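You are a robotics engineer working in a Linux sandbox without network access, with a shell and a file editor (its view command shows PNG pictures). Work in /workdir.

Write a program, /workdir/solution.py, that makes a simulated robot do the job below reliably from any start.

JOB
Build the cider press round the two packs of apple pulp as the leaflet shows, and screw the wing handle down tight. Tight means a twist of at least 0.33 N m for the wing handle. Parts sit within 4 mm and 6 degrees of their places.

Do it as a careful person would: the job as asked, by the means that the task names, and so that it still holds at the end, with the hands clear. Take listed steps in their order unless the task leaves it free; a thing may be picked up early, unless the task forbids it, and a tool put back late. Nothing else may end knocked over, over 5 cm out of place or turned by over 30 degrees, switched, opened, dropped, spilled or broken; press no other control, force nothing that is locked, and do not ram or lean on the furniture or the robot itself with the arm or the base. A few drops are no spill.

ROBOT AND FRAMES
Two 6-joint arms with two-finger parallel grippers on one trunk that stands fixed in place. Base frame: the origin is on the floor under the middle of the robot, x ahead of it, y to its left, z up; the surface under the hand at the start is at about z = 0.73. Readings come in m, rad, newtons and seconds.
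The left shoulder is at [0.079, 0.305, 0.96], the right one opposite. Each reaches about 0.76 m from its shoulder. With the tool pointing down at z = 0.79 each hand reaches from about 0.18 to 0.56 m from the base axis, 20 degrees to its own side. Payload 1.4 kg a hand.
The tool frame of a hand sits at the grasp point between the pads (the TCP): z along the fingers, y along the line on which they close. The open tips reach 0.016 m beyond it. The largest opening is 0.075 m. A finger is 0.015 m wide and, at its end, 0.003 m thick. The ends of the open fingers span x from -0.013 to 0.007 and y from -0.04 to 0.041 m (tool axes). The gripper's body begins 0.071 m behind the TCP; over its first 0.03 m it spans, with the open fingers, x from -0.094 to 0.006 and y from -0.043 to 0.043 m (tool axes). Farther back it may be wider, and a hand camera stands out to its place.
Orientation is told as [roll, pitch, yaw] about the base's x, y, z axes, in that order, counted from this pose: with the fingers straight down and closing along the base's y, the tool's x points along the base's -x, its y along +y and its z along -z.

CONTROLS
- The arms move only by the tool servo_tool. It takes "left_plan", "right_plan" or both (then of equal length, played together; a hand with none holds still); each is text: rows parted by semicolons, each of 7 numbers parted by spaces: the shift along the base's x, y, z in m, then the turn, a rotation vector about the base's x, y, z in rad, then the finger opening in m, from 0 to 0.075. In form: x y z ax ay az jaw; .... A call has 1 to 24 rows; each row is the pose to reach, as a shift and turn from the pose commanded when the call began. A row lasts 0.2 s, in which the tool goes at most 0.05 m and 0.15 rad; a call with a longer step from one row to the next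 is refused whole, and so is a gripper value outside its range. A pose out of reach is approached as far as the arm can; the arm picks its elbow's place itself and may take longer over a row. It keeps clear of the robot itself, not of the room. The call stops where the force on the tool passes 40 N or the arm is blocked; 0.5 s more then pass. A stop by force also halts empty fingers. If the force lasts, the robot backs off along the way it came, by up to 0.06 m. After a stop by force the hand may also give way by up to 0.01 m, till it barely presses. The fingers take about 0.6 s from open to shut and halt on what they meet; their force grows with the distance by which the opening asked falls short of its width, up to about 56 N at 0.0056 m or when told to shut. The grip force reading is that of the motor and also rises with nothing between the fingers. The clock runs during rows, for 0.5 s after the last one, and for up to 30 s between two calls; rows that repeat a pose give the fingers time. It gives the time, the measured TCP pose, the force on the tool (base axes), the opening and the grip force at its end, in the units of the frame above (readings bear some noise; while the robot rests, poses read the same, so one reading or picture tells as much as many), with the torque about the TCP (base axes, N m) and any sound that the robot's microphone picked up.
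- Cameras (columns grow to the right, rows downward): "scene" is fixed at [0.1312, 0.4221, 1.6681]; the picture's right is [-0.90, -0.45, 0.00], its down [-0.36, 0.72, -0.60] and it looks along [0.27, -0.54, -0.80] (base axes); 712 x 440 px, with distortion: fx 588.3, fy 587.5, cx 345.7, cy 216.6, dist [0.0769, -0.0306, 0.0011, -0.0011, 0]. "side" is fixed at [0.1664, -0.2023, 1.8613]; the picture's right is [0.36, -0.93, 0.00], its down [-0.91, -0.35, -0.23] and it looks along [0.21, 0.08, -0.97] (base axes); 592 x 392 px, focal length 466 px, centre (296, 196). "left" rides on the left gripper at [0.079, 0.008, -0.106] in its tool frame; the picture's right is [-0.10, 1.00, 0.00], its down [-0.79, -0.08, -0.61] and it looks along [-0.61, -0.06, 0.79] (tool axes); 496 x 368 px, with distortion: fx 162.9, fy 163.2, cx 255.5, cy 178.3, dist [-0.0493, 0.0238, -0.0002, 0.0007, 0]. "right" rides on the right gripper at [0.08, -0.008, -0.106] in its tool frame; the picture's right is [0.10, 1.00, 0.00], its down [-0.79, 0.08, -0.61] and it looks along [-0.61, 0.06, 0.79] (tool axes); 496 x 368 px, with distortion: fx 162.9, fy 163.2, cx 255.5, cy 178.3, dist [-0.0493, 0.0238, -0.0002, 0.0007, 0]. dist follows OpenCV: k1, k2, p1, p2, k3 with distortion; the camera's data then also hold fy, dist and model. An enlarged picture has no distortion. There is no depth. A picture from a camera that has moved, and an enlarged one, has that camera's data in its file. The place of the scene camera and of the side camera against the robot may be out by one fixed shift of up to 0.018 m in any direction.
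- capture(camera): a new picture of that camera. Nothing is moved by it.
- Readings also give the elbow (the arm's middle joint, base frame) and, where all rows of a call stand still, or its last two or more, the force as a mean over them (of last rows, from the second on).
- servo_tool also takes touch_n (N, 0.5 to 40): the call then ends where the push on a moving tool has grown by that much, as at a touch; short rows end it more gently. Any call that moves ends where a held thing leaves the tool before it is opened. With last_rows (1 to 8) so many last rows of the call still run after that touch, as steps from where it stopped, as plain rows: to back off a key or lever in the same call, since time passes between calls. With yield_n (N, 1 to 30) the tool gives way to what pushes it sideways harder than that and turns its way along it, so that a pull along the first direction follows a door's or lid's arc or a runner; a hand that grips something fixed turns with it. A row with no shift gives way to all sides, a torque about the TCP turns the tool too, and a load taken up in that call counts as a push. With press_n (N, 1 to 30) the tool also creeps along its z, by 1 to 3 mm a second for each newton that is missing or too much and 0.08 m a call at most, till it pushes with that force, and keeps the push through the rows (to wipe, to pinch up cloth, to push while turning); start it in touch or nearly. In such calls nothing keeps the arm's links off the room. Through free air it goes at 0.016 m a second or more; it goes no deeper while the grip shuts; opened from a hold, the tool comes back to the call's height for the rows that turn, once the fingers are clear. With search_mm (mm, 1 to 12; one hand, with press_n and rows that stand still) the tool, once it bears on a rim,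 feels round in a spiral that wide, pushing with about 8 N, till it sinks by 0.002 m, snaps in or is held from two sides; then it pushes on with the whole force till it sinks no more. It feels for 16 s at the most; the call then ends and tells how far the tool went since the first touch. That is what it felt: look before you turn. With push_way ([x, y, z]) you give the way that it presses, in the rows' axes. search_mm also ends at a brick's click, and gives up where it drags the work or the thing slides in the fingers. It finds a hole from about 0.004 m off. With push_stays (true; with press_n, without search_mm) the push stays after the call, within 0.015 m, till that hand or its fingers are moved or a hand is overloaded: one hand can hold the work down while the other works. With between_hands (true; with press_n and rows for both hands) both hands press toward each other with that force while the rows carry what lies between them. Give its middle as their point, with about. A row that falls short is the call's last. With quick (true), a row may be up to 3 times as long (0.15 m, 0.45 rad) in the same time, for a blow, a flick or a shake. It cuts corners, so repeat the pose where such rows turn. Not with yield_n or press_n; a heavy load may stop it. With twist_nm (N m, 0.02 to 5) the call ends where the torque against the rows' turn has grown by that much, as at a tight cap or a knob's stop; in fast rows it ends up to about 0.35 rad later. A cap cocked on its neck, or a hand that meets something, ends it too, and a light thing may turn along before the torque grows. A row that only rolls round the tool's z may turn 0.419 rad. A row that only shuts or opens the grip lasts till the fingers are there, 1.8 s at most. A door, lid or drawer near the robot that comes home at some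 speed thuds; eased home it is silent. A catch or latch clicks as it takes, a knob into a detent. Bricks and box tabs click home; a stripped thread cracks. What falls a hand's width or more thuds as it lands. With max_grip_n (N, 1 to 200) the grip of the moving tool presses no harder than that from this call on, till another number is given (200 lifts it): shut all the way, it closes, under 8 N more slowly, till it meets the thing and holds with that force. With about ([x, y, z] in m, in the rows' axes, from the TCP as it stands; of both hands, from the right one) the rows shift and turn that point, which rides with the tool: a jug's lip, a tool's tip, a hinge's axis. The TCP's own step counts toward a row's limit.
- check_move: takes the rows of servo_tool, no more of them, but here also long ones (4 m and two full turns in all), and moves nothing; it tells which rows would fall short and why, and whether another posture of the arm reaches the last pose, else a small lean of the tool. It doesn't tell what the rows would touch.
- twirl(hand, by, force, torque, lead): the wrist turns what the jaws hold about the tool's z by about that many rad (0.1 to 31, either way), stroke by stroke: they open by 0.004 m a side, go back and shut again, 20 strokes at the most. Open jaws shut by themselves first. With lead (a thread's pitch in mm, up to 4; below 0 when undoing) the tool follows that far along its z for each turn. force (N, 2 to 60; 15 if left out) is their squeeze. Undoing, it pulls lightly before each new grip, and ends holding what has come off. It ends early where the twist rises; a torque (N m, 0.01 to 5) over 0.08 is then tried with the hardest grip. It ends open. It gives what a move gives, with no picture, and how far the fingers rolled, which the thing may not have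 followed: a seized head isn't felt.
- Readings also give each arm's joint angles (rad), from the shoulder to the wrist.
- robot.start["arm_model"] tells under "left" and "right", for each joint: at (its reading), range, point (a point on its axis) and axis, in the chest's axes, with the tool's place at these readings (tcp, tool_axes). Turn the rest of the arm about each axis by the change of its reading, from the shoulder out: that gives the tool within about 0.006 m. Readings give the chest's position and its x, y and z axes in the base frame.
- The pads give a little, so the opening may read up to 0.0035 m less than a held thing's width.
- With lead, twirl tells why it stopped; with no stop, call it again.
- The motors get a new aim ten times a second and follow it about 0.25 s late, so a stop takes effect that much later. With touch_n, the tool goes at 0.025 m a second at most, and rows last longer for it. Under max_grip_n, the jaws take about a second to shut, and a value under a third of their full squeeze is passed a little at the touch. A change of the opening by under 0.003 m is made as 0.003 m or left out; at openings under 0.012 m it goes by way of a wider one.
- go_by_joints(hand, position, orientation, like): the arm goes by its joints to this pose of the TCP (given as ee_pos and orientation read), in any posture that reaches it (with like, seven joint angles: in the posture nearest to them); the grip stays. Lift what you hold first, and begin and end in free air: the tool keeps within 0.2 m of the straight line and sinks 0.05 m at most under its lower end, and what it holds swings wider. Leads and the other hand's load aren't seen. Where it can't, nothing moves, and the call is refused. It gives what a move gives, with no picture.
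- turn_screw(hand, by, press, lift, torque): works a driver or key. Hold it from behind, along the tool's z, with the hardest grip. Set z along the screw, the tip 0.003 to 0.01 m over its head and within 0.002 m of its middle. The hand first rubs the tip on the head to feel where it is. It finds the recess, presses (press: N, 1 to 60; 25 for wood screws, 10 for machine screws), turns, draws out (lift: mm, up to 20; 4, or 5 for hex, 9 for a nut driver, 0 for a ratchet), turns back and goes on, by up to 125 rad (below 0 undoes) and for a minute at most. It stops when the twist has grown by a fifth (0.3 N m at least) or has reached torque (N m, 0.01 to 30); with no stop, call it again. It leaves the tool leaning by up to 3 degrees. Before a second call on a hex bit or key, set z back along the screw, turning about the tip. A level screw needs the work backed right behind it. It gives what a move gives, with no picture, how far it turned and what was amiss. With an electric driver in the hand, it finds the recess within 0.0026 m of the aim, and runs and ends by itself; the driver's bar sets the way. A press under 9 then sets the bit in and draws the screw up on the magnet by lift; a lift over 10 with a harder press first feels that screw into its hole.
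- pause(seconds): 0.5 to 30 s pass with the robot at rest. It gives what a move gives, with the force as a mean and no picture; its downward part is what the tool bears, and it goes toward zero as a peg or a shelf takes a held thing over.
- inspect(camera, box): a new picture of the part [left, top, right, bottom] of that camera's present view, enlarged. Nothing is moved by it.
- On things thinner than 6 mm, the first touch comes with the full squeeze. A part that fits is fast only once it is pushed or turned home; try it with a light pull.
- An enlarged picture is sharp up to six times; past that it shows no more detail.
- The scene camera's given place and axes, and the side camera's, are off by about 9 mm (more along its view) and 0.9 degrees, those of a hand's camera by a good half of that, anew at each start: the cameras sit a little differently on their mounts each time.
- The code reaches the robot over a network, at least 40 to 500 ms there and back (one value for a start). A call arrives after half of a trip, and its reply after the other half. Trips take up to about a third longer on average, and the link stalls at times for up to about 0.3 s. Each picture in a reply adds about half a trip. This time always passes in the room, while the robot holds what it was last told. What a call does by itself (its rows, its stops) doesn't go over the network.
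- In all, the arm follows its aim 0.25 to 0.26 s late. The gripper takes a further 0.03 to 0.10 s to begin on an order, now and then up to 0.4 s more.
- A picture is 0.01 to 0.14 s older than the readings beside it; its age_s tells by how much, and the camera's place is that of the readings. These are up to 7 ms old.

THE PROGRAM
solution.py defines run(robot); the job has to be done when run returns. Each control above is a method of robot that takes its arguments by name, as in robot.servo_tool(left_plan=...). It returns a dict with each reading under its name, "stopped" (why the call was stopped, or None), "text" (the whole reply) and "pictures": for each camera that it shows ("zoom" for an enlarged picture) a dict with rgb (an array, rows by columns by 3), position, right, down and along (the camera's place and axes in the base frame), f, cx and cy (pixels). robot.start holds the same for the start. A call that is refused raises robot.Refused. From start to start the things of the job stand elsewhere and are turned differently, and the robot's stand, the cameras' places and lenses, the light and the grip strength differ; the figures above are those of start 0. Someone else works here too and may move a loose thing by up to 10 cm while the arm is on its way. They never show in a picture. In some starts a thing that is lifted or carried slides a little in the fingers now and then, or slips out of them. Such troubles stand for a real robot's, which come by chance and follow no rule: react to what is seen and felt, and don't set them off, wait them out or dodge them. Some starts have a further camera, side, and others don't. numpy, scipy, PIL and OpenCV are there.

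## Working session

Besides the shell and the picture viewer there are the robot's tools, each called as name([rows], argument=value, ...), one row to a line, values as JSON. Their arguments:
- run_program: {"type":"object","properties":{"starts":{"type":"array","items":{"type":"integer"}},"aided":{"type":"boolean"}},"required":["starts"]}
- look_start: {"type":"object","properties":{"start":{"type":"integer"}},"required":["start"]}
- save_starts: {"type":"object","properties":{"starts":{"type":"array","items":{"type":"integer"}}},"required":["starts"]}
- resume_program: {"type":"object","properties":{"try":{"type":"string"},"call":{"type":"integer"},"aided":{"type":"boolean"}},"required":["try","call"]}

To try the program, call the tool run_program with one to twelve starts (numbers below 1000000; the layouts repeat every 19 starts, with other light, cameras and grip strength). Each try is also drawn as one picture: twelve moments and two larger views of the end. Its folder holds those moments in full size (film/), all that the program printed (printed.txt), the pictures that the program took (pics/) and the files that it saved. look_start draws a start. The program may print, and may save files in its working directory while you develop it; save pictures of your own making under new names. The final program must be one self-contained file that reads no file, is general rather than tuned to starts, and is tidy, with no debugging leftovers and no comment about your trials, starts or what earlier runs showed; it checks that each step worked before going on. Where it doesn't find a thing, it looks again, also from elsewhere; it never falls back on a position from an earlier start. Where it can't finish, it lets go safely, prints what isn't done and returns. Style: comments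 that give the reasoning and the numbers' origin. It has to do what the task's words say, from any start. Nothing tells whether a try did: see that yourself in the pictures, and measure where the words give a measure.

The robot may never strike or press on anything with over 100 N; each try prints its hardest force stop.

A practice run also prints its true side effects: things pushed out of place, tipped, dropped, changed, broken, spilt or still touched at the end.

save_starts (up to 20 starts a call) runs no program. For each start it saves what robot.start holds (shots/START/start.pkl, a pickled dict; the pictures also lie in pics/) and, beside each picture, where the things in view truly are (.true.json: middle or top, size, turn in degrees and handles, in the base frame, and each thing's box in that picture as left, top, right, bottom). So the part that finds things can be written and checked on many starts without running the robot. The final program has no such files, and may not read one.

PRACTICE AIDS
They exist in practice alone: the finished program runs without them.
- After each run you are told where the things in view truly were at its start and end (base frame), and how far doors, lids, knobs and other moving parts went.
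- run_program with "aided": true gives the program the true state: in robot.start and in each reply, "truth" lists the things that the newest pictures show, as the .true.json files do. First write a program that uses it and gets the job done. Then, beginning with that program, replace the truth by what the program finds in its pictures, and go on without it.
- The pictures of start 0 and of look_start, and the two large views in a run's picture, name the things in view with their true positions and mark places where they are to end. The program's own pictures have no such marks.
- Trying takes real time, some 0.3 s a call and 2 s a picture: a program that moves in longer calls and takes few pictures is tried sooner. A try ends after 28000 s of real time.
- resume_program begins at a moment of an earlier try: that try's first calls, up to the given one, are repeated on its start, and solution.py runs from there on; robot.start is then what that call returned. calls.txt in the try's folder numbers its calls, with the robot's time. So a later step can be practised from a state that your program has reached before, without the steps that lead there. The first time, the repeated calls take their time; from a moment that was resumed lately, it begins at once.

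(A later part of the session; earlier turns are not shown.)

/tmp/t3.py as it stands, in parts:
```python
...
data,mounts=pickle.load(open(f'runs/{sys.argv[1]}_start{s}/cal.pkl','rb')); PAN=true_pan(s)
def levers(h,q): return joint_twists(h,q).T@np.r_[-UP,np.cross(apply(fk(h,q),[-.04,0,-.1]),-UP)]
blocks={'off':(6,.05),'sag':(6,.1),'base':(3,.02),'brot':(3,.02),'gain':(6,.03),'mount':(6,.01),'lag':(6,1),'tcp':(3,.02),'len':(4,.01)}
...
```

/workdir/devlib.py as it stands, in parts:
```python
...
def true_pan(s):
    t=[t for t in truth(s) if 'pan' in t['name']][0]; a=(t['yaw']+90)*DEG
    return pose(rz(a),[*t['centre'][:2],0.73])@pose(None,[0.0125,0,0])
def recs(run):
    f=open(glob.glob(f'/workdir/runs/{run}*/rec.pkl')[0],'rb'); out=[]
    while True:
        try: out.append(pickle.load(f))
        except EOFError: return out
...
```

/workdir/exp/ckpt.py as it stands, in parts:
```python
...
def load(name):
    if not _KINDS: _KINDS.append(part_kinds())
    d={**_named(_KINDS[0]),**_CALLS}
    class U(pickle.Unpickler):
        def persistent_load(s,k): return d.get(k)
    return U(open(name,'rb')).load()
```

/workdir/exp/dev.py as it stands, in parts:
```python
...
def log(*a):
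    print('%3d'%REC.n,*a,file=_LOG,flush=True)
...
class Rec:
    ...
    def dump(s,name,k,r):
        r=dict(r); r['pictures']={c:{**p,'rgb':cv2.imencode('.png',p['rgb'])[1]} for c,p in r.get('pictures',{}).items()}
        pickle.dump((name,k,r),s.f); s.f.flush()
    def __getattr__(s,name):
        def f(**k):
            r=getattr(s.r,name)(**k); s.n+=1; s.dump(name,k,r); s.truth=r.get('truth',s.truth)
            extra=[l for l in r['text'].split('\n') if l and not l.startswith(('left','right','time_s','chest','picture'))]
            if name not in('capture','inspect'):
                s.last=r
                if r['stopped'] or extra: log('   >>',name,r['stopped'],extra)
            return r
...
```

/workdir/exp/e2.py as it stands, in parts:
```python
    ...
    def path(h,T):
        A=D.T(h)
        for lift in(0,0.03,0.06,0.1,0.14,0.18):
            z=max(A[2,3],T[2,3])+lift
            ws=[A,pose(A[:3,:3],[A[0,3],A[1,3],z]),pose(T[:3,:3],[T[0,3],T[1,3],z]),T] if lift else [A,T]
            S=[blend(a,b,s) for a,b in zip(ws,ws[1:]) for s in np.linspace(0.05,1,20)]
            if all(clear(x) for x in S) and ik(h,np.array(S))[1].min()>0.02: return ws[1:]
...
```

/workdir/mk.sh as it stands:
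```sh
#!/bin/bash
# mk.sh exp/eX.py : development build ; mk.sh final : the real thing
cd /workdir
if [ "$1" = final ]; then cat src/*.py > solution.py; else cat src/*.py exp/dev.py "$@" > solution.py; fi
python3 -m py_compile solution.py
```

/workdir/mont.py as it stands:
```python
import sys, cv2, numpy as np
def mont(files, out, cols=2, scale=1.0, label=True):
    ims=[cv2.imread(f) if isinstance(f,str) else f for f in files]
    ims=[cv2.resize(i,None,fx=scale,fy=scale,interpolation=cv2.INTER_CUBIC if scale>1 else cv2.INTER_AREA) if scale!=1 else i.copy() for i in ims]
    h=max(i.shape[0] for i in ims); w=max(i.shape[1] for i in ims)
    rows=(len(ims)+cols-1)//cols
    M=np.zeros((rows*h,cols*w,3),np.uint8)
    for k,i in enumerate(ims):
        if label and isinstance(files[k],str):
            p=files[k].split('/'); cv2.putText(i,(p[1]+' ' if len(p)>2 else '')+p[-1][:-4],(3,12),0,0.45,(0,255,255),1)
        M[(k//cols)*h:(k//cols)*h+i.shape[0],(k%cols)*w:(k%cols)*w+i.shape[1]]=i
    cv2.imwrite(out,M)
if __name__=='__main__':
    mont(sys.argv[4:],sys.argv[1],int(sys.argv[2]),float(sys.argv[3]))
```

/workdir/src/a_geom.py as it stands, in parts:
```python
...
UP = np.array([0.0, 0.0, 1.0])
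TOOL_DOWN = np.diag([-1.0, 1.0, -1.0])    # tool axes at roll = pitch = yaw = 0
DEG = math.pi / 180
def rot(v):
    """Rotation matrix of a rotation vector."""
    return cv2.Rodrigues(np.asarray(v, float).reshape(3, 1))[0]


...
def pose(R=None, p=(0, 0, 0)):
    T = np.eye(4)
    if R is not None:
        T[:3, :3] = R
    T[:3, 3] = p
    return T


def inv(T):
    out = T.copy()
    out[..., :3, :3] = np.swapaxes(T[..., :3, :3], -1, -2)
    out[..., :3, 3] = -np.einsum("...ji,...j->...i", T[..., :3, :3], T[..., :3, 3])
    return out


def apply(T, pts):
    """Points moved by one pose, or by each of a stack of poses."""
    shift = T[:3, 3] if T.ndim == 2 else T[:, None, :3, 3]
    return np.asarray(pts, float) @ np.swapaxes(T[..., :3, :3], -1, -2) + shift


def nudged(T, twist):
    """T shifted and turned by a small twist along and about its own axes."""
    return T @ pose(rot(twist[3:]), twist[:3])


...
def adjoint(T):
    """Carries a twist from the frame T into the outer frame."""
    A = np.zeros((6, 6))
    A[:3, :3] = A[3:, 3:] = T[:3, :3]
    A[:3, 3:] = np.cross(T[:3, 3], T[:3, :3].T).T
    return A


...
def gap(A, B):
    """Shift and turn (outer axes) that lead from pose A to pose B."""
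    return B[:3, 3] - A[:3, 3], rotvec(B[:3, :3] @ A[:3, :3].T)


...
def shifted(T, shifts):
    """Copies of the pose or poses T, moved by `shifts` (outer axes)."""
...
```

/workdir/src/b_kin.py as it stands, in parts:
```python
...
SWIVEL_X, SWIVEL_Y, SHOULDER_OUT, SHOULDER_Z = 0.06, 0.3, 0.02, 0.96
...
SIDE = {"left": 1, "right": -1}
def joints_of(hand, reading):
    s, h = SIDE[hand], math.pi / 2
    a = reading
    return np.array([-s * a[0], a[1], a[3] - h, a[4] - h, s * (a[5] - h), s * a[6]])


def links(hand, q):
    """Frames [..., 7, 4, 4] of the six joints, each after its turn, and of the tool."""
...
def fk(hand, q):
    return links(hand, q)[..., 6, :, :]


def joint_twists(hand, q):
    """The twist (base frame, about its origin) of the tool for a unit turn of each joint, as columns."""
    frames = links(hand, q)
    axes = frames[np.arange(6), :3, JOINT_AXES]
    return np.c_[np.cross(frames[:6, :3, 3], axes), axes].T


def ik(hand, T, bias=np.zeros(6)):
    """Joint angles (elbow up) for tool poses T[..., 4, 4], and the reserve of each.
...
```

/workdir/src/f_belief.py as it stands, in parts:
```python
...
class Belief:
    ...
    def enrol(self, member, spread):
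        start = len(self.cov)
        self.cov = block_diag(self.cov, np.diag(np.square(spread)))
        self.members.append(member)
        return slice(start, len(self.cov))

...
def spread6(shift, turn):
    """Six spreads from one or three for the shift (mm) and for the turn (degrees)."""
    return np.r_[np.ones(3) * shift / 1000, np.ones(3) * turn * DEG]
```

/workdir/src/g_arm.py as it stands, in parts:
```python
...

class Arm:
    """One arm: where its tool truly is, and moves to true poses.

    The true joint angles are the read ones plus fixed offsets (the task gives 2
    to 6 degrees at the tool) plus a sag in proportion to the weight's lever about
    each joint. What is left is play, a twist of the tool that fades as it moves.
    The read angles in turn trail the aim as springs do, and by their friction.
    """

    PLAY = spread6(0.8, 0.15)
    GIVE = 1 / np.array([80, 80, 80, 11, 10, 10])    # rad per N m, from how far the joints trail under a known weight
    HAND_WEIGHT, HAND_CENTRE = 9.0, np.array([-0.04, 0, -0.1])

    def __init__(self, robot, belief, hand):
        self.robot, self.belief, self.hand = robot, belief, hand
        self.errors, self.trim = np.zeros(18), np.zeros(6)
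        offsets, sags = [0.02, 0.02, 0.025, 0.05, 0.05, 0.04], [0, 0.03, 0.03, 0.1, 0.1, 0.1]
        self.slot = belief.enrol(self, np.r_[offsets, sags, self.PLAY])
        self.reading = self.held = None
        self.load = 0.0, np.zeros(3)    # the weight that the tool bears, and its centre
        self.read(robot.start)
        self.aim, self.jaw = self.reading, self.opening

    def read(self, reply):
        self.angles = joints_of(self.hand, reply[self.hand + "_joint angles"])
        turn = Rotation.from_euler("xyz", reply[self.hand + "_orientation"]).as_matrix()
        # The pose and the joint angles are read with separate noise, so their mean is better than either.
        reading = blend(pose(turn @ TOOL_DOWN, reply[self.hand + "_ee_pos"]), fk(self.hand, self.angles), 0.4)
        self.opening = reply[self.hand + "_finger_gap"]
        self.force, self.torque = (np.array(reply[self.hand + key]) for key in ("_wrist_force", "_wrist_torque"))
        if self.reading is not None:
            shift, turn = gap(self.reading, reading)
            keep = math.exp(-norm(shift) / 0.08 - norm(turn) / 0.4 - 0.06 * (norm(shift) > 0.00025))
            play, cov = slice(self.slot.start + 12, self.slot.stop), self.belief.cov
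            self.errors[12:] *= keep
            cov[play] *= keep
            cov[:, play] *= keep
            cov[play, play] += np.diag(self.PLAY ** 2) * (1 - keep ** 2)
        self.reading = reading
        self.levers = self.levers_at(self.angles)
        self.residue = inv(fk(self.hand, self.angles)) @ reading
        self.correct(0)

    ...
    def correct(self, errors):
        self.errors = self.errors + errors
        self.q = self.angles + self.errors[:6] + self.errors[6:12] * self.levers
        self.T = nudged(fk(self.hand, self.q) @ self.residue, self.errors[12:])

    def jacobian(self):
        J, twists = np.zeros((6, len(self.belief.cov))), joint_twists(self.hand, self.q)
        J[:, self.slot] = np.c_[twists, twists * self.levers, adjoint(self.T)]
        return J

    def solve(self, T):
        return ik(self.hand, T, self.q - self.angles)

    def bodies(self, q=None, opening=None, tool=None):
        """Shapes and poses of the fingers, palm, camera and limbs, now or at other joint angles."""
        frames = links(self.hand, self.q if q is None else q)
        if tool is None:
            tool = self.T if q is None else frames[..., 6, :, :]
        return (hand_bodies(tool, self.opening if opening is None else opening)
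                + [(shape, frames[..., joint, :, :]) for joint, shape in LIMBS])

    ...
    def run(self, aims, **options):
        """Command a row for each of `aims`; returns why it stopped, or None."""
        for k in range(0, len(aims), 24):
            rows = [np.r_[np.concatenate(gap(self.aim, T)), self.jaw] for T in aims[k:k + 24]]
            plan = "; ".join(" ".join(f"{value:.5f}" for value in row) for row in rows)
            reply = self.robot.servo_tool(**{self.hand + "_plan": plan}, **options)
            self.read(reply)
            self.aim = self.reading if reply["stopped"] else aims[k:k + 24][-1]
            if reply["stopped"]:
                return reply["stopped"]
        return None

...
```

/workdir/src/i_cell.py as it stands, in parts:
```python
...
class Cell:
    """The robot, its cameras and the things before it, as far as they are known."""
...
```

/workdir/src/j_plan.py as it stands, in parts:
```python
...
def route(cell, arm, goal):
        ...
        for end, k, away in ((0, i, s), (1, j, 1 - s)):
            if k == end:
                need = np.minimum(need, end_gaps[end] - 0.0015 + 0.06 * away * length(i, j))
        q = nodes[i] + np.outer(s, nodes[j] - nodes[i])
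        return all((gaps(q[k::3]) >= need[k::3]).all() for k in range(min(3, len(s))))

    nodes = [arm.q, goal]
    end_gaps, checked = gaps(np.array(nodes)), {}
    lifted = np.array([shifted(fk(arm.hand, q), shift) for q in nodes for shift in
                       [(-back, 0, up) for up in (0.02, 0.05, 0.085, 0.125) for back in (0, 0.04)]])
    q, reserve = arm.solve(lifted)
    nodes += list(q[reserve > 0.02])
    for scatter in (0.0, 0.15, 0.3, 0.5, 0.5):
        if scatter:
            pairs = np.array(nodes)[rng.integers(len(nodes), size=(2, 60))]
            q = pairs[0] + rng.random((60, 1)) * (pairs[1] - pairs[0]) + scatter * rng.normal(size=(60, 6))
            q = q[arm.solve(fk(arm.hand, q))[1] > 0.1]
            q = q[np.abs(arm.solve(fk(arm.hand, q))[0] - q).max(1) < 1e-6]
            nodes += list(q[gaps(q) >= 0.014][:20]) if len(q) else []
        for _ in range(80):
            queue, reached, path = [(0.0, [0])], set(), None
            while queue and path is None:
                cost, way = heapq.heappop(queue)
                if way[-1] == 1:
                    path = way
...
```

```bash
cd /workdir && cat > /tmp/t6.py <<'E'
import sys; sys.path.insert(0,'/workdir')
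from devlib import *
R=recs('010')
for n in (97,99,101,102):
    name,k,r=R[n]; print(n,name,{a:(b if len(str(b))<80 else len(b.split(';'))) for a,b in k.items()},list(r.keys()) if n==99 else ''); print(r['text'] if n in(99,101) else '')
    if name=='servo_tool': print(np.round(joints_of('right',r['right_joint angles']),2), r['time_s'],r['stopped'])
prev=R[97][2]; T0=pose(Rotation.from_euler('xyz',prev['right_orientation']).as_matrix()@TOOL_DOWN,prev['right_ee_pos'])
for n in (99,101):
  rows=np.array([x.split() for x in R[n][1]['right_plan'].split(';')],float)
  for r in rows:
    T=pose(rot(r[3:6])@T0[:3,:3],T0[:3,3]+r[:3]); print(np.round(ik('right',T)[0],2),np.round(T[:3,3],3))
  T0=T; print()
E
python3 /tmp/t6.py
```

```text
97 servo_tool {'right_plan': 12} 

[-0.16 -0.81  0.92 -0.64  0.99  0.66] 159.2 None
99 servo_tool {'right_plan': 23} ['stopped', 'text', 'time_s', 'left_ee_pos', 'left_orientation', 'left_wrist_force', 'left_wrist_torque', 'left_finger_gap', 'left_grasp_force', 'left_joint angles', 'left_elbow', 'right_ee_pos', 'right_orientation', 'right_wrist_force', 'right_wrist_torque', 'right_finger_gap', 'right_grasp_force', 'right_joint angles', 'right_elbow', 'right hand out of reach, approached as far as the arm can', "right joints allow a turn about the tool's z of", 'chest position', 'chest axes', 'pictures']
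time_s: 161.1
left_ee_pos: [0.3327, 0.2688, 1.0864]
left_orientation: [-0.37, -0.75, -0.396]
left_wrist_force: [0.8, -0.4, -0.2]
left_wrist_torque: [-0.01, -0.01, -0.03]
left_finger_gap: 0.075
left_grasp_force: 0.1
left_joint angles: [-0.227, -0.213, 0.0, 1.703, 1.229, 0.843, -0.607]
left_elbow: [0.0249, 0.292, 1.218]
right_ee_pos: [0.1941, -0.2406, 0.9663]
right_orientation: [0.091, -1.025, 1.159]
right_wrist_force: [-0.2, 0.7, -0.9]
right_wrist_torque: [0.01, -0.03, 0.0]
right_finger_gap: 0.075
right_grasp_force: 0.0
right_joint angles: [-0.504, -0.529, 0.0, 2.449, 1.536, 0.576, -1.885]
right_elbow: [-0.0391, -0.2451, 1.1879]
right hand out of reach, approached as far as the arm can: row 4 (row 4: joint 4 at its end (1 is at the shoulder); short by 0.021 m and 0.14 rad)
right joints allow a turn about the tool's z of: [0.524, 0.0]
chest position: [0.0001, -0.0001, 0.96]
chest axes: [[1.0, 0.0, 0.0], [0.0, 1.0, 0.0], [0.0, 0.0, 1.0]]
[-0.5  -0.53  0.88 -0.03  0.99  1.88] 161.1 None
101 servo_tool {'right_plan': 24} 
time_s: 162.3
left_ee_pos: [0.3327, 0.2688, 1.0864]
left_orientation: [-0.37, -0.75, -0.396]
left_wrist_force: [-0.3, -0.4, -0.3]
left_wrist_torque: [-0.02, 0.01, 0.01]
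left_finger_gap: 0.075
left_grasp_force: 0.1
left_joint angles: [-0.227, -0.213, 0.0, 1.703, 1.229, 0.843, -0.607]
left_elbow: [0.0249, 0.292, 1.218]
right_ee_pos: [0.1941, -0.2406, 0.9663]
right_orientation: [0.093, -1.025, 1.157]
right_wrist_force: [-0.9, -0.2, -0.9]
right_wrist_torque: [-0.04, -0.05, 0.02]
right_finger_gap: 0.075
right_grasp_force: 0.0
right_joint angles: [-0.504, -0.529, 0.0, 2.449, 1.536, 0.576, -1.885]
right_elbow: [-0.0391, -0.2451, 1.1879]
right hand out of reach, approached as far as the arm can: row 1 (row 1: joint 4 at its end (1 is at the shoulder); short by 0.014 m and 0.07 rad)
right joints allow a turn about the tool's z of: [0.524, 0.0]
chest position: [0.0001, -0.0001, 0.96]
chest axes: [[1.0, 0.0, 0.0], [0.0, 1.0, 0.0], [0.0, 0.0, 1.0]]
[-0.5  -0.53  0.88 -0.03  0.99  1.88] 162.3 None
102 servo_tool {'right_plan': 3} 

[-0.29 -0.99  1.04 -0.51  1.15  1.04] 163.4 None
[-0.23 -0.76  0.9  -0.51  1.03  0.89] [ 0.216 -0.208  0.99 ]
[-0.36 -0.64  0.87 -0.25  1.06  1.39] [ 0.207 -0.224  0.981]
[-0.5  -0.52  0.86 -0.03  1.01  1.86] [ 0.198 -0.24   0.972]
[-0.62 -0.43  0.86  0.09  0.91  2.23] [ 0.189 -0.257  0.963]
[-0.73 -0.36  0.86  0.15  0.79  2.52] [ 0.18  -0.273  0.954]
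[-0.84 -0.31  0.87  0.17  0.66  2.76] [ 0.17  -0.29   0.945]
[-0.94 -0.26  0.87  0.16  0.53  2.96] [ 0.161 -0.306  0.935]
[-1.03 -0.22  0.87  0.13  0.41 -3.13] [ 0.152 -0.322  0.926]
[-1.08 -0.21  0.86  0.08  0.34 -3.  ] [ 0.149 -0.337  0.918]
[-0.93 -0.27  0.87 -0.02  0.39 -3.09] [ 0.172 -0.342  0.912]
[-0.78 -0.34  0.87 -0.15  0.41  3.07] [ 0.196 -0.344  0.908]
[-0.62 -0.39  0.89 -0.29  0.41  2.93] [ 0.221 -0.344  0.905]
[-0.45 -0.44  0.92 -0.45  0.37  2.79] [ 0.248 -0.341  0.903]
[-0.28 -0.46  0.95 -0.61  0.29  2.65] [ 0.274 -0.333  0.902]
[-0.11 -0.46  0.97 -0.76  0.17  2.54] [ 0.3   -0.322  0.902]
[ 0.06 -0.43  1.   -0.92  0.04  2.44] [ 0.324 -0.307  0.903]
[ 0.22 -0.37  1.01 -1.06 -0.12  2.36] [ 0.346 -0.288  0.904]
[ 0.38 -0.28  1.02 -1.2  -0.28  2.3 ] [ 0.364 -0.264  0.906]
[ 0.53 -0.16  1.   -1.33 -0.46  2.24] [ 0.377 -0.236  0.907]
[ 0.67 -0.03  0.97 -1.43 -0.64  2.19] [ 0.385 -0.204  0.908]
[ 0.82  0.12  0.92 -1.49 -0.82  2.11] [ 0.384 -0.169  0.907]
[ 0.96  0.28  0.83 -1.46 -1.    1.99] [ 0.375 -0.132  0.905]
[ 1.03  0.37  0.76 -1.39 -1.09  1.9 ] [ 0.366 -0.113  0.903]

[ 1.04  0.3   0.81 -1.35 -1.03  1.85] [ 0.355 -0.123  0.902]
[ 1.04  0.14  0.9  -1.28 -0.9   1.79] [ 0.335 -0.144  0.901]
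[ 1.02 -0.03  0.99 -1.2  -0.77  1.76] [ 0.315 -0.165  0.9  ]
[ 0.99 -0.22  1.07 -1.12 -0.64  1.75] [ 0.294 -0.186  0.899]
[ 0.94 -0.43  1.14 -1.01 -0.49  1.76] [ 0.274 -0.206  0.898]
[ 0.84 -0.66  1.18 -0.87 -0.34  1.81] [ 0.253 -0.227  0.897]
[ 0.67 -0.86  1.2  -0.7  -0.15  1.93] [ 0.233 -0.248  0.896]
[ 0.34 -1.    1.19 -0.53  0.08  2.18] [ 0.212 -0.269  0.894]
[-0.17 -0.98  1.16 -0.34  0.32  2.65] [ 0.192 -0.289  0.893]
[-0.68 -0.78  1.11 -0.17  0.37 -3.09] [ 0.171 -0.31   0.892]
[-1.01 -0.54  1.05 -0.11  0.27 -2.76] [ 0.151 -0.331  0.891]
[-1.2  -0.32  0.98 -0.09  0.15 -2.61] [ 0.131 -0.352  0.89 ]
[-1.32 -0.12  0.88 -0.07  0.04 -2.55] [ 0.11  -0.372  0.889]
[-1.26 -0.12  0.91 -0.11 -0.03 -2.67] [ 0.1   -0.375  0.879]
[-1.17 -0.15  0.95 -0.15 -0.07 -2.82] [ 0.094 -0.376  0.87 ]
[-1.07 -0.17  0.99 -0.2  -0.1  -3.  ] [ 0.091 -0.378  0.862]
[-0.96 -0.2   1.03 -0.25 -0.11  3.09] [ 0.091 -0.38   0.855]
[-0.84 -0.23  1.06 -0.29 -0.09  2.88] [ 0.094 -0.379  0.85 ]
[-0.72 -0.27  1.09 -0.32 -0.05  2.65] [ 0.101 -0.374  0.847]
[-0.59 -0.32  1.12 -0.35  0.02  2.42] [ 0.11  -0.364  0.845]
[-0.47 -0.4   1.14 -0.38  0.11  2.19] [ 0.119 -0.349  0.846]
[-0.35 -0.49  1.16 -0.39  0.21  1.97] [ 0.128 -0.331  0.848]
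[-0.24 -0.6   1.18 -0.41  0.3   1.75] [ 0.135 -0.311  0.851]
[-0.13 -0.73  1.19 -0.43  0.39  1.52] [ 0.141 -0.288  0.856]
```

```bash
cd /workdir && cat > /tmp/t6.py <<'E'
import sys; sys.path.insert(0,'/workdir')
from devlib import *
R=recs('010')
for n,(name,k,r) in enumerate(R):
    ex=[l for l in r['text'].split('\n') if l.startswith(('left hand','right hand','left joints','right joints'))]
    if ex: print(n,ex)
prev=R[95][2]; T0=pose(Rotation.from_euler('xyz',prev['right_orientation']).as_matrix()@TOOL_DOWN,prev['right_ee_pos'])
for n in (97,):
  rows=np.array([x.split() for x in R[n][1]['right_plan'].split(';')],float)
  for r in rows:
    T=pose(rot(r[3:6])@T0[:3,:3],T0[:3,3]+r[:3]); print(np.round(ik('right',T)[0],2),np.round(T[:3,3],3))
  T0=T; print(R[n][2]['time_s']-prev['time_s'])
E
python3 /tmp/t6.py | cut -c1-230 | grep -v "^1[0-3][0-9] "
```

```text
1 ["left joints allow a turn about the tool's z of: [1.396, -2.967]"]
3 ["right joints allow a turn about the tool's z of: [2.967, -1.396]"]
12 ["left joints allow a turn about the tool's z of: [0.873, -3.316]"]
14 ["left joints allow a turn about the tool's z of: [3.491, -0.524]"]
16 ["left joints allow a turn about the tool's z of: [1.047, -3.142]"]
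18 ["left joints allow a turn about the tool's z of: [3.491, -0.698]"]
20 ["left joints allow a turn about the tool's z of: [3.665, -0.524]"]
22 ["left joints allow a turn about the tool's z of: [3.316, -1.047]"]
24 ["left joints allow a turn about the tool's z of: [3.491, -0.524]"]
26 ["left joints allow a turn about the tool's z of: [3.665, -0.524]"]
28 ["left joints allow a turn about the tool's z of: [2.618, -1.745]"]
30 ["left joints allow a turn about the tool's z of: [3.665, -0.349]"]
32 ["left joints allow a turn about the tool's z of: [1.745, -2.618]"]
34 ["left joints allow a turn about the tool's z of: [3.142, -0.873]"]
36 ["left joints allow a turn about the tool's z of: [2.967, -1.222]"]
38 ["left joints allow a turn about the tool's z of: [1.222, -2.967]"]
40 ["left joints allow a turn about the tool's z of: [0.349, -3.665]"]
42 ["left joints allow a turn about the tool's z of: [4.189, -0.175]"]
43 ["left joints allow a turn about the tool's z of: [4.189, -0.175]"]
45 ["left joints allow a turn about the tool's z of: [4.014, -0.175]"]
47 ["left joints allow a turn about the tool's z of: [0.175, -4.363]"]
48 ["left joints allow a turn about the tool's z of: [0.175, -4.363]"]
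50 ["left joints allow a turn about the tool's z of: [1.396, -2.793]"]
52 ["left joints allow a turn about the tool's z of: [1.222, -2.967]"]
54 ["left joints allow a turn about the tool's z of: [2.967, -1.396]"]
56 ["left joints allow a turn about the tool's z of: [2.443, -1.92]"]
58 ["left joints allow a turn about the tool's z of: [0.524, -3.665]"]
60 ["left joints allow a turn about the tool's z of: [2.793, -1.745]"]
62 ["left joints allow a turn about the tool's z of: [0.175, -4.014]"]
64 ["left joints allow a turn about the tool's z of: [3.316, -1.047]"]
65 ["left joints allow a turn about the tool's z of: [3.84, -0.698]"]
67 ["left joints allow a turn about the tool's z of: [1.047, -3.142]"]
68 ["left joints allow a turn about the tool's z of: [0.524, -3.665]"]
70 ["left joints allow a turn about the tool's z of: [2.269, -1.92]"]
72 ["left joints allow a turn about the tool's z of: [1.396, -2.793]"]
73 ["right joints allow a turn about the tool's z of: [3.142, -0.873]"]
75 ["right joints allow a turn about the tool's z of: [2.967, -1.047]"]
77 ["right joints allow a turn about the tool's z of: [3.84, -0.524]"]
79 ["right joints allow a turn about the tool's z of: [0.524, -3.84]"]
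81 ["right joints allow a turn about the tool's z of: [1.222, 0.0]"]
83 ["right joints allow a turn about the tool's z of: [1.745, -2.443]"]
85 ["right joints allow a turn about the tool's z of: [2.967, -1.222]"]
87 ["right joints allow a turn about the tool's z of: [0.349, -1.047]"]
89 ["right joints allow a turn about the tool's z of: [3.142, -1.047]"]
91 ["right joints allow a turn about the tool's z of: [2.967, -1.571]"]
93 ["right joints allow a turn about the tool's z of: [0.698, -0.698]"]
95 ["right joints allow a turn about the tool's z of: [0.0, -1.047]"]
97 ["right hand out of reach, approached as far as the arm can: row 3 (row 3: the arm would meet the robot's body; short by 0.004 m and 0.105 rad)", "right joints allow a turn about the tool's z of: [0.0, -1.396]"]
99 ['right hand out of reach, approached as far as the arm can: row 4 (row 4: joint 4 at its end (1 is at the shoulder); short by 0.021 m and 0.14 rad)', "right joints allow a turn about the tool's z of: [0.524, 0.0]"]
[-0.26 -0.87  0.96 -0.57  1.12  0.89] [ 0.216 -0.202  0.997]
[-0.17 -0.83  0.93 -0.61  1.01  0.71] [ 0.218 -0.2    0.995]
[-0.08 -0.79  0.89 -0.66  0.89  0.52] [ 0.222 -0.197  0.995]
[ 0.01 -0.75  0.85 -0.71  0.77  0.32] [ 0.229 -0.191  0.997]
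[ 0.11 -0.71  0.82 -0.76  0.65  0.11] [ 0.238 -0.183  1.001]
[ 0.21 -0.67  0.78 -0.8   0.52 -0.1 ] [ 0.248 -0.171  1.007]
[ 0.31 -0.63  0.74 -0.85  0.39 -0.31] [ 0.26  -0.155  1.015]
[ 0.41 -0.59  0.7  -0.9   0.27 -0.51] [ 0.271 -0.137  1.025]
[ 0.5  -0.55  0.66 -0.95  0.16 -0.7 ] [ 0.282 -0.117  1.036]
[ 0.59 -0.52  0.63 -0.99  0.05 -0.89] [ 0.291 -0.096  1.049]
[ 0.67 -0.49  0.6  -1.03 -0.06 -1.06] [ 0.298 -0.075  1.063]
[ 0.71 -0.47  0.58 -1.05 -0.11 -1.14] [ 0.301 -0.065  1.07 ]
1.5999999999999943
```

```bash
cd /workdir && sed -i 's/^def levers/data=[d for d in data if np.sqrt(np.diag(np.linalg.inv(d[4])))[3:].max()<0.3*DEG]\ndef levers/' /tmp/t3.py && python3 /tmp/t3.py 010 | sed -n '/^right/,$p'
```

```text
right ['off', 'sag', 'mount'] rms mm [2.84 3.17 4.13] deg [0.395 0.511 0.3  ] cost 666
      off [-1.2   2.79 -0.13  2.97  1.44  0.63]
      sag [ -0.  -41.9 -59.7 250.  -20.7 -94.1]
      mount [-4.2 -7.3  5.  -2.2  5.6  4. ]
right ['off', 'sag', 'mount', 'base'] rms mm [1.62 1.1  2.96] deg [0.337 0.359 0.302] cost 272
      off [-0.7  -0.31  1.03  4.52  1.58  0.32]
      sag [   0.    15.   -53.4  147.9  -29.6 -148.9]
      mount [-0.1  1.7 -2.   1.2  0.8 -0.8]
      base [18.  -0.  -6.6]
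right ['off', 'sag', 'mount', 'base', 'brot'] rms mm [1.53 1.17 2.89] deg [0.2   0.352 0.232] cost 213
      off [-0.6   0.46  1.03  4.45  1.71  0.28]
      sag [ -0.   17.4 -52.5 179.2 191.6 -78.3]
      mount [ 0.2  0.9 -1.   5.2  1.4 -0. ]
      base [18.2 -0.6 -6.8]
      brot [ 0.41 -1.07 -0.1 ]
right ['off', 'sag', 'mount', 'base', 'gain'] rms mm [1.38 1.09 2.91] deg [0.318 0.339 0.289] cost 248
      off [-0.65 -1.31  1.42  4.97  1.6   0.14]
      sag [   0.    73.6  -94.7  163.6 -169.8  -48.7]
      mount [-0.   2.3 -1.9  1.2  0.4 -0.9]
      base [18.8 -0.4 -7.4]
      gain [ 0.7 -8.   5.9  4.9 -6.3  4.3]
right ['off', 'sag', 'mount', 'base', 'lag'] rms mm [1.49 1.12 2.87] deg [0.337 0.348 0.304] cost 260
      off [-0.7  -0.29  1.77  4.52  1.58  0.31]
      sag [  -0.    13.6  -83.8  115.1  -25.9 -161. ]
      mount [-0.1  1.4 -2.2  1.   0.5 -1. ]
      base [17.8  0.3 -5.9]
      lag [ 0.7  7.5  9.4  4.4 -0.3 -1.6]
right ['off', 'sag', 'mount', 'len'] rms mm [2.5  3.25 3.59] deg [0.318 0.438 0.308] cost 556
      off [-1.15  0.53  0.66  3.23  1.47  0.56]
      sag [   0.     3.2    6.4  130.8  -47.  -129.5]
      mount [-2.9 -6.9  4.3 -1.5  4.3  2.9]
      len [-1.9  5.  -1.5  8.5]
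```

```bash
cd /workdir && cat > /tmp/t7.py <<'E'
import sys; sys.path.insert(0,'/workdir')
from devlib import *
data,mounts=pickle.load(open(f'runs/010_start4/cal.pkl','rb')); PAN=true_pan(4)
data=[d for d in data if np.sqrt(np.diag(np.linalg.inv(d[4])))[3:].max()<0.3*DEG]
def levers(h,q): return joint_twists(h,q).T@np.r_[-UP,np.cross(apply(fk(h,q),[-.04,0,-.1]),-UP)]
for h in SIDE:
    D=[d for d in data if d[0]==h]; rows=[]
    for _,a,reading,X,info,aim in D:
        T=PAN@inv(X)@inv(mounts[h]); d,r=gap(reading,T); J=joint_twists(h,a); Jp=J[:3]+np.cross(J[3:].T,T[:3,3]).T; Jr=J[3:]; L=levers(h,a)
        rows.append(dict(d=d,r=r,Jp=Jp,Jr=Jr,L=L,R=T[:3,:3],a=a,p=T[:3,3]))
    def lin(y,feat,scale,name):
        A=np.vstack([feat(x) for x in rows]); b=np.concatenate([x[y] for x in rows]); w=np.linalg.solve(A.T@A+1e-5*np.eye(A.shape[1]),A.T@b); e=(b-A@w).reshape(-1,3)
        print(h,y,name,np.round(e.std(0)*scale,2),np.round(w*scale,1)); return e
    lin('r',lambda x:np.c_[x['Jr'],x['R'][:,:2]],57.3,'off+tool')
    lin('r',lambda x:np.c_[x['Jr'],x['R'][:,:2],np.eye(3)[:,:2]],57.3,'off+tool+base')
    e=lin('r',lambda x:np.c_[x['Jr'],x['R'][:,:2],np.eye(3)[:,:2],(x['Jr']*x['L'])[:,1:]],57.3,'off+tool+base+sag')
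    lin('d',lambda x:np.c_[x['Jp'],x['R']],1000,'off+tool')
    lin('d',lambda x:np.c_[x['Jp'],x['R'],np.eye(3)],1000,'off+tool+base')
    e2=lin('d',lambda x:np.c_[x['Jp'],x['R'],np.eye(3),(x['Jp']*x['L'])[:,1:]],1000,'off+tool+base+sag')
    if h=='right':
        for x,u,v in zip(rows,e,e2): print(np.round(x['a'],2),np.round(x['L'],3),np.round(u*57.3,2),np.round(v*1000,1))
E
python3 /tmp/t7.py
```

```text
left r off+tool [0.17 0.17 0.15] [-0.2  0.4  0.4  0.4  0.7 -1.1  0.  -0. ]
left r off+tool+base [0.15 0.13 0.15] [-0.2  0.4  0.4  0.4  0.5 -0.9  0.1  0.   0.3 -0.2]
left r off+tool+base+sag [0.09 0.09 0.11] [-0.2  0.4  0.4  0.4  0.5 -0.9  0.   0.1  0.1 -0.5  0.8  0.1  3.1  7.3  0.6]
left d off+tool [0.77 1.09 1.14] [  0.4   6.5  -2.7  15.4   7.1 -49.2  -0.3  -1.7   1.1]
left d off+tool+base [0.51 0.8  0.82] [-4.1  1.7  2.  19.6  8.2 58.4 -0.1  3.2 -0.6  3.7  0.4 -0.4]
left d off+tool+base+sag [0.48 0.79 0.8 ] [-3.4 -2.2  2.8 16.6  6.9 35.5 -0.1  2.2 -0.1  3.6  0.4  0.2  7.   3.1 39.5 83.3 -0.2]
right r off+tool [0.39 0.49 0.32] [-0.9  1.7  1.7  1.7  1.8  0.5 -0.   0.1]
right r off+tool+base [0.34 0.48 0.31] [-0.9  1.8  1.8  1.8  1.6  0.7 -0.1  0.3  0.4 -0.3]
right r off+tool+base+sag [0.19 0.33 0.22] [ -0.7   1.5   1.5   1.5   1.6   0.4  -0.    0.3   0.7  -0.8   1.6   1.7   8.2   9.2 -57.3]
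right d off+tool [2.23 3.66 4.32] [ -31.7   22.2  -14.3   52.2    7.7 -175.8    0.9   -9.6   10.2]
right d off+tool+base [1.26 1.14 2.93] [-12.1   1.7  -5.5  85.4  20.4 -74.9   0.2  -3.   -0.9  16.9  -0.7  -6.3]
right d off+tool+base+sag [1.24 1.09 2.79] [-10.6  10.6  11.7  92.7  30.9 -16.2   0.6  -0.7  -0.5  17.4  -1.9  -5.5 -16.7 -67.4   0.9 161.5 -11.4]
[ 0.04 -0.    1.09 -2.57  0.91  1.15] [ 0.     0.284  0.285  0.117 -0.004 -0.004] [ 0.13 -0.11 -0.16] [-1.  -1.4  2.3]
[ 1.   -0.4   0.36 -1.03 -0.72  0.86] [ 0.     0.245  0.348  0.106  0.022 -0.003] [ 0.15 -0.1   0.14] [-2.   1.9 -0.5]
[ 0.66 -0.63  0.92 -0.88 -0.38  1.46] [ 0.     0.171  0.326  0.074  0.024 -0.002] [0.15 0.06 0.05] [ 0.6 -1.  -0.4]
[ 0.56 -0.74  0.69 -0.63  0.14 -1.36] [ 0.     0.149  0.328  0.087 -0.01   0.003] [0.12 0.22 0.14] [-0.7 -0.1  0.8]
[-0.24 -0.84  0.91 -0.61  0.23 -0.4 ] [ 0.     0.119  0.316  0.068 -0.014  0.002] [-0.25  0.02 -0.02] [-0.3 -0.1 -1. ]
[ 0.61 -0.44  0.61 -0.81 -0.47 -0.3 ] [ 0.     0.216  0.328  0.077  0.023 -0.001] [-0.05 -0.02 -0.22] [-0.1 -1.3  1.3]
[ 1.01  0.2   0.35 -1.25 -0.39  0.79] [ 0.     0.377  0.324  0.084  0.022 -0.003] [ 0.    0.2  -0.26] [ 1.8 -2.4 -2.1]
[ 0.31  0.52 -0.89 -0.6   0.14  1.  ] [ 0.     0.453  0.321  0.115 -0.003 -0.003] [ 0.09 -0.16  0.11] [ 0.5  1.1 -1. ]
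[ 1.14 -0.18  0.25 -0.52 -0.83  0.88] [ 0.     0.25   0.297  0.048  0.046 -0.003] [-0.44  0.12 -0.2 ] [-0.5  0.9  1. ]
[ 1.11 -0.79  0.94 -0.94 -0.78  0.58] [ 0.     0.146  0.333  0.082  0.034 -0.003] [-0.01 -0.07  0.16] [-0.  -0.4 -0.8]
[-0.33  0.66 -0.66 -0.72  0.99  1.23] [ 0.     0.481  0.318  0.073 -0.04  -0.002] [-0.01 -0.02  0.14] [0.6 0.6 1.1]
[-0.3  -0.86  0.98 -0.56  1.18  0.99] [ 0.     0.091  0.292  0.042 -0.054  0.   ] [-0.02  0.01  0.06] [-0.5 -0.2  0.9]
[-0.16 -0.81  0.92 -0.64  0.99  0.66] [ 0.     0.113  0.304  0.054 -0.047  0.001] [-0.09 -0.03  0.09] [ 0.2 -0.4 -0.3]
[-0.5  -0.53  0.88 -0.03  0.99  1.88] [ 0.     0.084  0.217 -0.034 -0.051  0.   ] [ 0.22  0.28 -0.33] [0.9 1.2 1.3]
[-0.29 -0.99  1.04 -0.51  1.15  1.04] [ 0.     0.072  0.292  0.044 -0.053  0.   ] [-0.09 -0.54 -0.05] [-0.3  0.1  1. ]
[-0.5  -0.65  0.96 -0.02  1.21  1.93] [ 0.     0.064  0.224 -0.027 -0.058 -0.   ] [-0.01 -0.57  0.03] [0.6 1.9 2.8]
[-0.28 -0.27  1.08 -1.62  1.12  0.01] [ 0.     0.213  0.283  0.071 -0.042  0.002] [ 0.43 -0.52 -0.26] [ 3.3 -0.4  5.9]
[-0.22 -0.74  1.45 -1.7   1.14  0.3 ] [ 0.     0.131  0.31   0.084 -0.032  0.001] [-0.07  0.91 -0.08] [-2.6  0.6 -3.7]
[-0.49 -0.15  1.11 -0.78  1.41  1.61] [ 0.     0.135  0.174 -0.016 -0.064  0.001] [-0.25  0.31  0.67] [-0.3 -0.4 -8.5]
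```

```bash
cd /workdir && sed -i 's/^def levers/data=data[:-3]\ndef levers/' /tmp/t3.py && sed -i "s/for names in (.*): fit/for names in (['off','sag','mount','base'],['off','sag','mount','base','brot'],['off','mount','base','brot'],['off','sag','mount','base','brot','gain','len']): fit/" /tmp/t3.py && python3 /tmp/t3.py 010
```

```text
left ['off', 'sag', 'mount', 'base'] rms mm [0.54 0.81 0.86] deg [0.144 0.11  0.135] cost 58
      off [-0.2  -0.31  0.13  0.82  0.64 -0.99]
      sag [  0.   14.    8.4  44.6  36.3 -41.2]
      mount [-0.1  0.3 -0.1  0.2 -0.9  0.3]
      base [ 3.3 -0.2 -0.1]
left ['off', 'sag', 'mount', 'base', 'brot'] rms mm [0.46 0.7  0.38] deg [0.092 0.084 0.118] cost 31
      off [-0.18 -0.02  0.32  0.81  0.43 -0.81]
      sag [ -0.   13.4   1.6  52.8 124.8   2.7]
      mount [ 0.   0.1  0.   0.9 -0.7  0.2]
      base [ 4.   0.5 -0.3]
      brot [ 0.15 -0.53 -0.03]
left ['off', 'mount', 'base', 'brot'] rms mm [0.52 0.73 0.48] deg [0.148 0.128 0.155] cost 54
      off [-0.2   0.09  0.18  0.99  0.48 -0.8 ]
      mount [ 0.   0.4 -0.4 -0.1 -1.2 -0.1]
      base [ 3.6  0.7 -0.8]
      brot [ 0.29 -0.21 -0.03]
left ['off', 'sag', 'mount', 'base', 'brot', 'gain', 'len'] rms mm [0.42 0.71 0.33] deg [0.097 0.078 0.114] cost 30
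      off [-0.21  0.51  0.14  0.53  0.42 -0.79]
      sag [ -0.  -16.1  26.6  78.1  71.3 -12.5]
      mount [ 0.1  0.  -0.   0.9 -0.6  0.1]
      base [3.9 0.6 0.8]
      brot [ 0.16 -0.54 -0.03]
      gain [-0.5  9.6  2.1  2.2 -2.8 -0.1]
      len [-0.4 -0.5 -0.6  1. ]
right ['off', 'sag', 'mount', 'base'] rms mm [1.02 1.13 1.13] deg [0.239 0.225 0.222] cost 90
      off [-0.73 -0.78  0.45  4.77  1.77  0.45]
      sag [  0.   32.5  -0.5  53.3 -50.4 -84.1]
      mount [-0.2  2.5 -2.   3.8 -1.4 -1.7]
      base [18.6 -0.  -5.7]
right ['off', 'sag', 'mount', 'base', 'brot'] rms mm [0.78 0.95 0.92] deg [0.121 0.225 0.17 ] cost 57
      off [-0.62 -0.12  0.47  4.74  1.91  0.3 ]
      sag [ -0.   34.4  -5.5  85.9 133.7 -39.2]
      mount [ 0.1  1.3 -0.9  6.3 -0.5 -0.7]
      base [18.7 -0.9 -5.7]
      brot [ 0.23 -0.94 -0.1 ]
right ['off', 'mount', 'base', 'brot'] rms mm [0.65 0.98 0.9 ] deg [0.229 0.413 0.225] cost 117
      off [-0.68  0.49  0.05  4.83  1.88  0.44]
      mount [ 0.1  0.9 -1.1  5.8  0.3 -0.5]
      base [16.7 -1.2 -5.9]
      brot [ 0.05 -0.49 -0.11]
right ['off', 'sag', 'mount', 'base', 'brot', 'gain', 'len'] rms mm [0.64 0.69 0.78] deg [0.113 0.203 0.112] cost 39
      off [-0.55 -0.72  2.09  3.89  2.04  0.16]
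      sag [  0.   57.1 -24.1  44.8 -59.3  -2.4]
      mount [ 0.1  1.1 -0.5  5.3 -2.5 -2.2]
      base [17.6 -1.7 -5.5]
      brot [ 0.18 -0.97 -0.09]
      gain [ -3.7  -5.6  -2.1  -2.2 -10.8   3. ]
      len [ 0.6  0.7 -0.7  5.3]
```

```bash
cd /workdir && python3 - <<'E'
p='src/g_arm.py'; s=open(p).read()
a=s.index('class Arm:'); b=s.index('    def read(self')
s=s[:a]+'''class Arm:
    """One arm: where its tool truly is, and moves to true poses.

    The true joint angles are the read ones plus fixed offsets (the task gives 2
    to 6 degrees at the tool) plus a sag in proportion to the weight's lever about
    each joint, and the whole arm stands a little shifted and tilted. What is left
    is play, a twist of the tool that fades as it moves. The read angles in turn
    trail the aim as springs do, and by their friction.
    """

    PLAY = spread6(0.9, 0.17)
    GIVE = 1 / np.array([80, 80, 80, 11, 10, 10])    # rad per N m, from how far the joints trail under a known weight
    HAND_WEIGHT, HAND_CENTRE = 9.0, np.array([-0.04, 0, -0.1])

    def __init__(self, robot, belief, hand):
        self.robot, self.belief, self.hand = robot, belief, hand
        self.errors, self.trim = np.zeros(24), np.zeros(6)    # offsets, sags, play, stand
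        offsets, sags = [0.015, 0.015, 0.015, 0.05, 0.04, 0.04], [0, 0.03, 0.03, 0.1, 0.1, 0.1]
        self.slot = belief.enrol(self, np.r_[offsets, sags, self.PLAY, spread6(4, [0.3, 0.7, 0.05])])
        self.foot = pose(None, [SWIVEL_X, SIDE[hand] * SWIVEL_Y, SHOULDER_Z])
        self.reading = self.held = None
        self.load = 0.0, np.zeros(3)    # the weight that the tool bears, and its centre
        self.read(robot.start)
        self.aim, self.jaw = self.reading, self.opening
        # At the start the TCP is only millimetres off its reading, so the shift all but cancels the offsets there.
        mix = np.eye(24)
        mix[18:21, :6] = -(adjoint(pose(None, -self.T[:3, 3])) @ joint_twists(hand, self.q))[:3]
        belief.cov[self.slot, self.slot] = mix @ belief.cov[self.slot, self.slot] @ mix.T

'''+s[b:]
s=s.replace('''            play, cov = slice(self.slot.start + 12, self.slot.stop), self.belief.cov
            self.errors[12:] *= keep''','''            play, cov = slice(self.slot.start + 12, self.slot.start + 18), self.belief.cov
            self.errors[12:18] *= keep''')
s=s.replace('''        self.T = nudged(fk(self.hand, self.q) @ self.residue, self.errors[12:])
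''','''        self.stand = nudged(self.foot, self.errors[18:]) @ inv(self.foot)
        self.T = nudged(self.tool_at(self.q) @ self.residue, self.errors[12:18])
''')
s=s.replace('''        J, twists = np.zeros((6, len(self.belief.cov))), joint_twists(self.hand, self.q)
        J[:, self.slot] = np.c_[twists, twists * self.levers, adjoint(self.T)]
        return J

    def solve(self, T):
        return ik(self.hand, T, self.q - self.angles)
''','''        J, twists = np.zeros((6, len(self.belief.cov))), adjoint(self.stand) @ joint_twists(self.hand, self.q)
        J[:, self.slot] = np.c_[twists, twists * self.levers, adjoint(self.T), adjoint(self.stand @ self.foot)]
        return J

    def tool_at(self, q):
        return self.stand @ fk(self.hand, q)

    def solve(self, T):
        """The true joint angles for true tool poses, and their reserve."""
        return ik(self.hand, inv(self.stand) @ T, self.q - self.angles)
''')
s=s.replace("frames = links(self.hand, self.q if q is None else q)","frames = self.stand @ links(self.hand, self.q if q is None else q)")
s=s.replace('''            self.aim = self.reading if reply["stopped"] else aims[k:k + 24][-1]
            if reply["stopped"]:
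                return reply["stopped"]
''','''            stopped = reply["stopped"] or ("out of reach" if f"{self.hand} hand out of reach" in reply["text"] else None)
            self.aim = self.reading if stopped else aims[k:k + 24][-1]
            if stopped:
                return stopped
''')
open(p,'w').write(s)
p='src/j_plan.py'; s=open(p).read()
s=s.replace("shifted(fk(arm.hand, q), shift)","shifted(arm.tool_at(q), shift)").replace("arm.solve(fk(arm.hand, q))","arm.solve(arm.tool_at(q))")
open(p,'w').write(s)
p='exp/dev.py'; s=open(p).read()
s=s.replace("if l and not l.startswith(('left','right','time_s','chest','picture'))]","if l and not l.startswith(('left_','right_','time_s','chest','picture','left joints allow','right joints allow'))]")
open(p,'w').write(s)
E
cat > exp/e8.py <<'E'
def main(robot,s):
    c=Cell(robot); rng=np.random.default_rng(0); out=[]; arm=c.arms['left']; q0=arm.angles
    while len(out)<260:
        q=rng.uniform([-1.6,-1.4,-0.6,-2.9,-1.3,-1.9],[1.2,0.6,1.45,-0.1,1.3,1.9]); T=fk('left',q)
        if T[2,3]<0.73 or T[0,3]<0.1 or T[0,3]>0.36 or T[2,3]>1.15: continue
        Q=np.array([q0+(q-q0)*t for t in np.linspace(0,1,25)[1:]])
        rows=[np.r_[np.concatenate(gap(arm.aim,fk('left',x))),0.075] for x in Q]
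        try: r=robot.check_move(left_plan="; ".join(" ".join(f"{v:.5f}" for v in row) for row in rows))
        except Exception as e: log(e); out.append(None); continue
        out.append((Q,r['text']))
    pickle.dump(out,open('chk.pkl','wb'))
E
sed -i "s/if name not in('capture','inspect'):/if name not in('capture','inspect','check_move'):/" exp/dev.py; ./mk.sh exp/e8.py
```

```text
(no output)
```

run_program(starts=[4])

```text
start 4: the program ran to its end; ended at 41 s after 260 calls; force stops 0; side effects: none; picture: runs/011_start4/film.png
truly, at the start (base frame, m): press pan middle [0.524, 0.025, 0.838], turned -83.0 degrees; oak stave middle [0.621, 0.383, 0.796], turned -87.0 degrees; oak stave middle [0.625, 0.293, 0.796], turned -87.0 degrees; oak stave middle [0.566, 0.381, 0.796], turned -87.0 degrees; oak stave middle [0.57, 0.291, 0.796], turned -87.0 degrees; oak stave middle [0.511, 0.378, 0.796], turned -87.0 degrees; oak stave middle [0.515, 0.288, 0.796], turned -87.0 degrees; oak stave middle [0.456, 0.376, 0.796], turned -87.0 degrees; oak stave middle [0.46, 0.286, 0.796], turned -87.0 degrees; pack of apple pulp middle [0.38, 0.398, 0.786], turned -140.0 degrees; half round plate middle [0.45, -0.197, 0.757], turned -90.0 degrees; pack of apple pulp middle [0.297, 0.293, 0.75], turned -117.0 degrees; half round plate middle [0.449, -0.309, 0.757], turned -90.0 degrees; basket hoop middle [0.563, -0.223, 0.759], turned -90.0 degrees; bridge block middle [0.58, -0.336, 0.751], turned -90.0 degrees; thrust collar middle [0.34, -0.343, 0.745], turned -164.0 degrees
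truly, at the end (base frame, m): press pan middle [0.524, 0.025, 0.838], turned -83.0 degrees; oak stave middle [0.621, 0.383, 0.796], turned -87.0 degrees; oak stave middle [0.625, 0.293, 0.796], turned -87.0 degrees; oak stave middle [0.566, 0.381, 0.796], turned -87.0 degrees; oak stave middle [0.57, 0.291, 0.796], turned -87.0 degrees; oak stave middle [0.511, 0.378, 0.796], turned -87.0 degrees; oak stave middle [0.515, 0.288, 0.796], turned -87.0 degrees; oak stave middle [0.456, 0.376, 0.796], turned -87.0 degrees; oak stave middle [0.46, 0.286, 0.796], turned -87.0 degrees; pack of apple pulp middle [0.38, 0.398, 0.786], turned -140.0 degrees; half round plate middle [0.45, -0.197, 0.757], turned -90.0 degrees; pack of apple pulp middle [0.297, 0.293, 0.75], turned -117.0 degrees; half round plate middle [0.449, -0.309, 0.757], turned -90.0 degrees; basket hoop middle [0.563, -0.223, 0.759], turned -90.0 degrees; bridge block middle [0.58, -0.336, 0.751], turned -90.0 degrees; thrust collar middle [0.34, -0.343, 0.745], turned -164.0 degrees
```

```bash
cd /workdir && cat > /tmp/t8.py <<'E'
import sys,re; sys.path.insert(0,'/workdir')
from devlib import *
from collections import Counter
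out=[o for o in pickle.load(open('runs/011_start4/chk.pkl','rb')) if o]; print(len(out))
for o in out[:5]: print(o[1][:420].replace('\n',' | '))
print(Counter(m for o in out for m in set(re.findall(r'row \d+: ([^;,(]*)',o[1]))))
E
python3 /tmp/t8.py
```

```text
260
every row is in reach
every row is in reach
every row is in reach
every row is in reach
every row is in reach
Counter({"the arm would meet the robot's body": 57, 'the arm would meet the other arm': 8})
```

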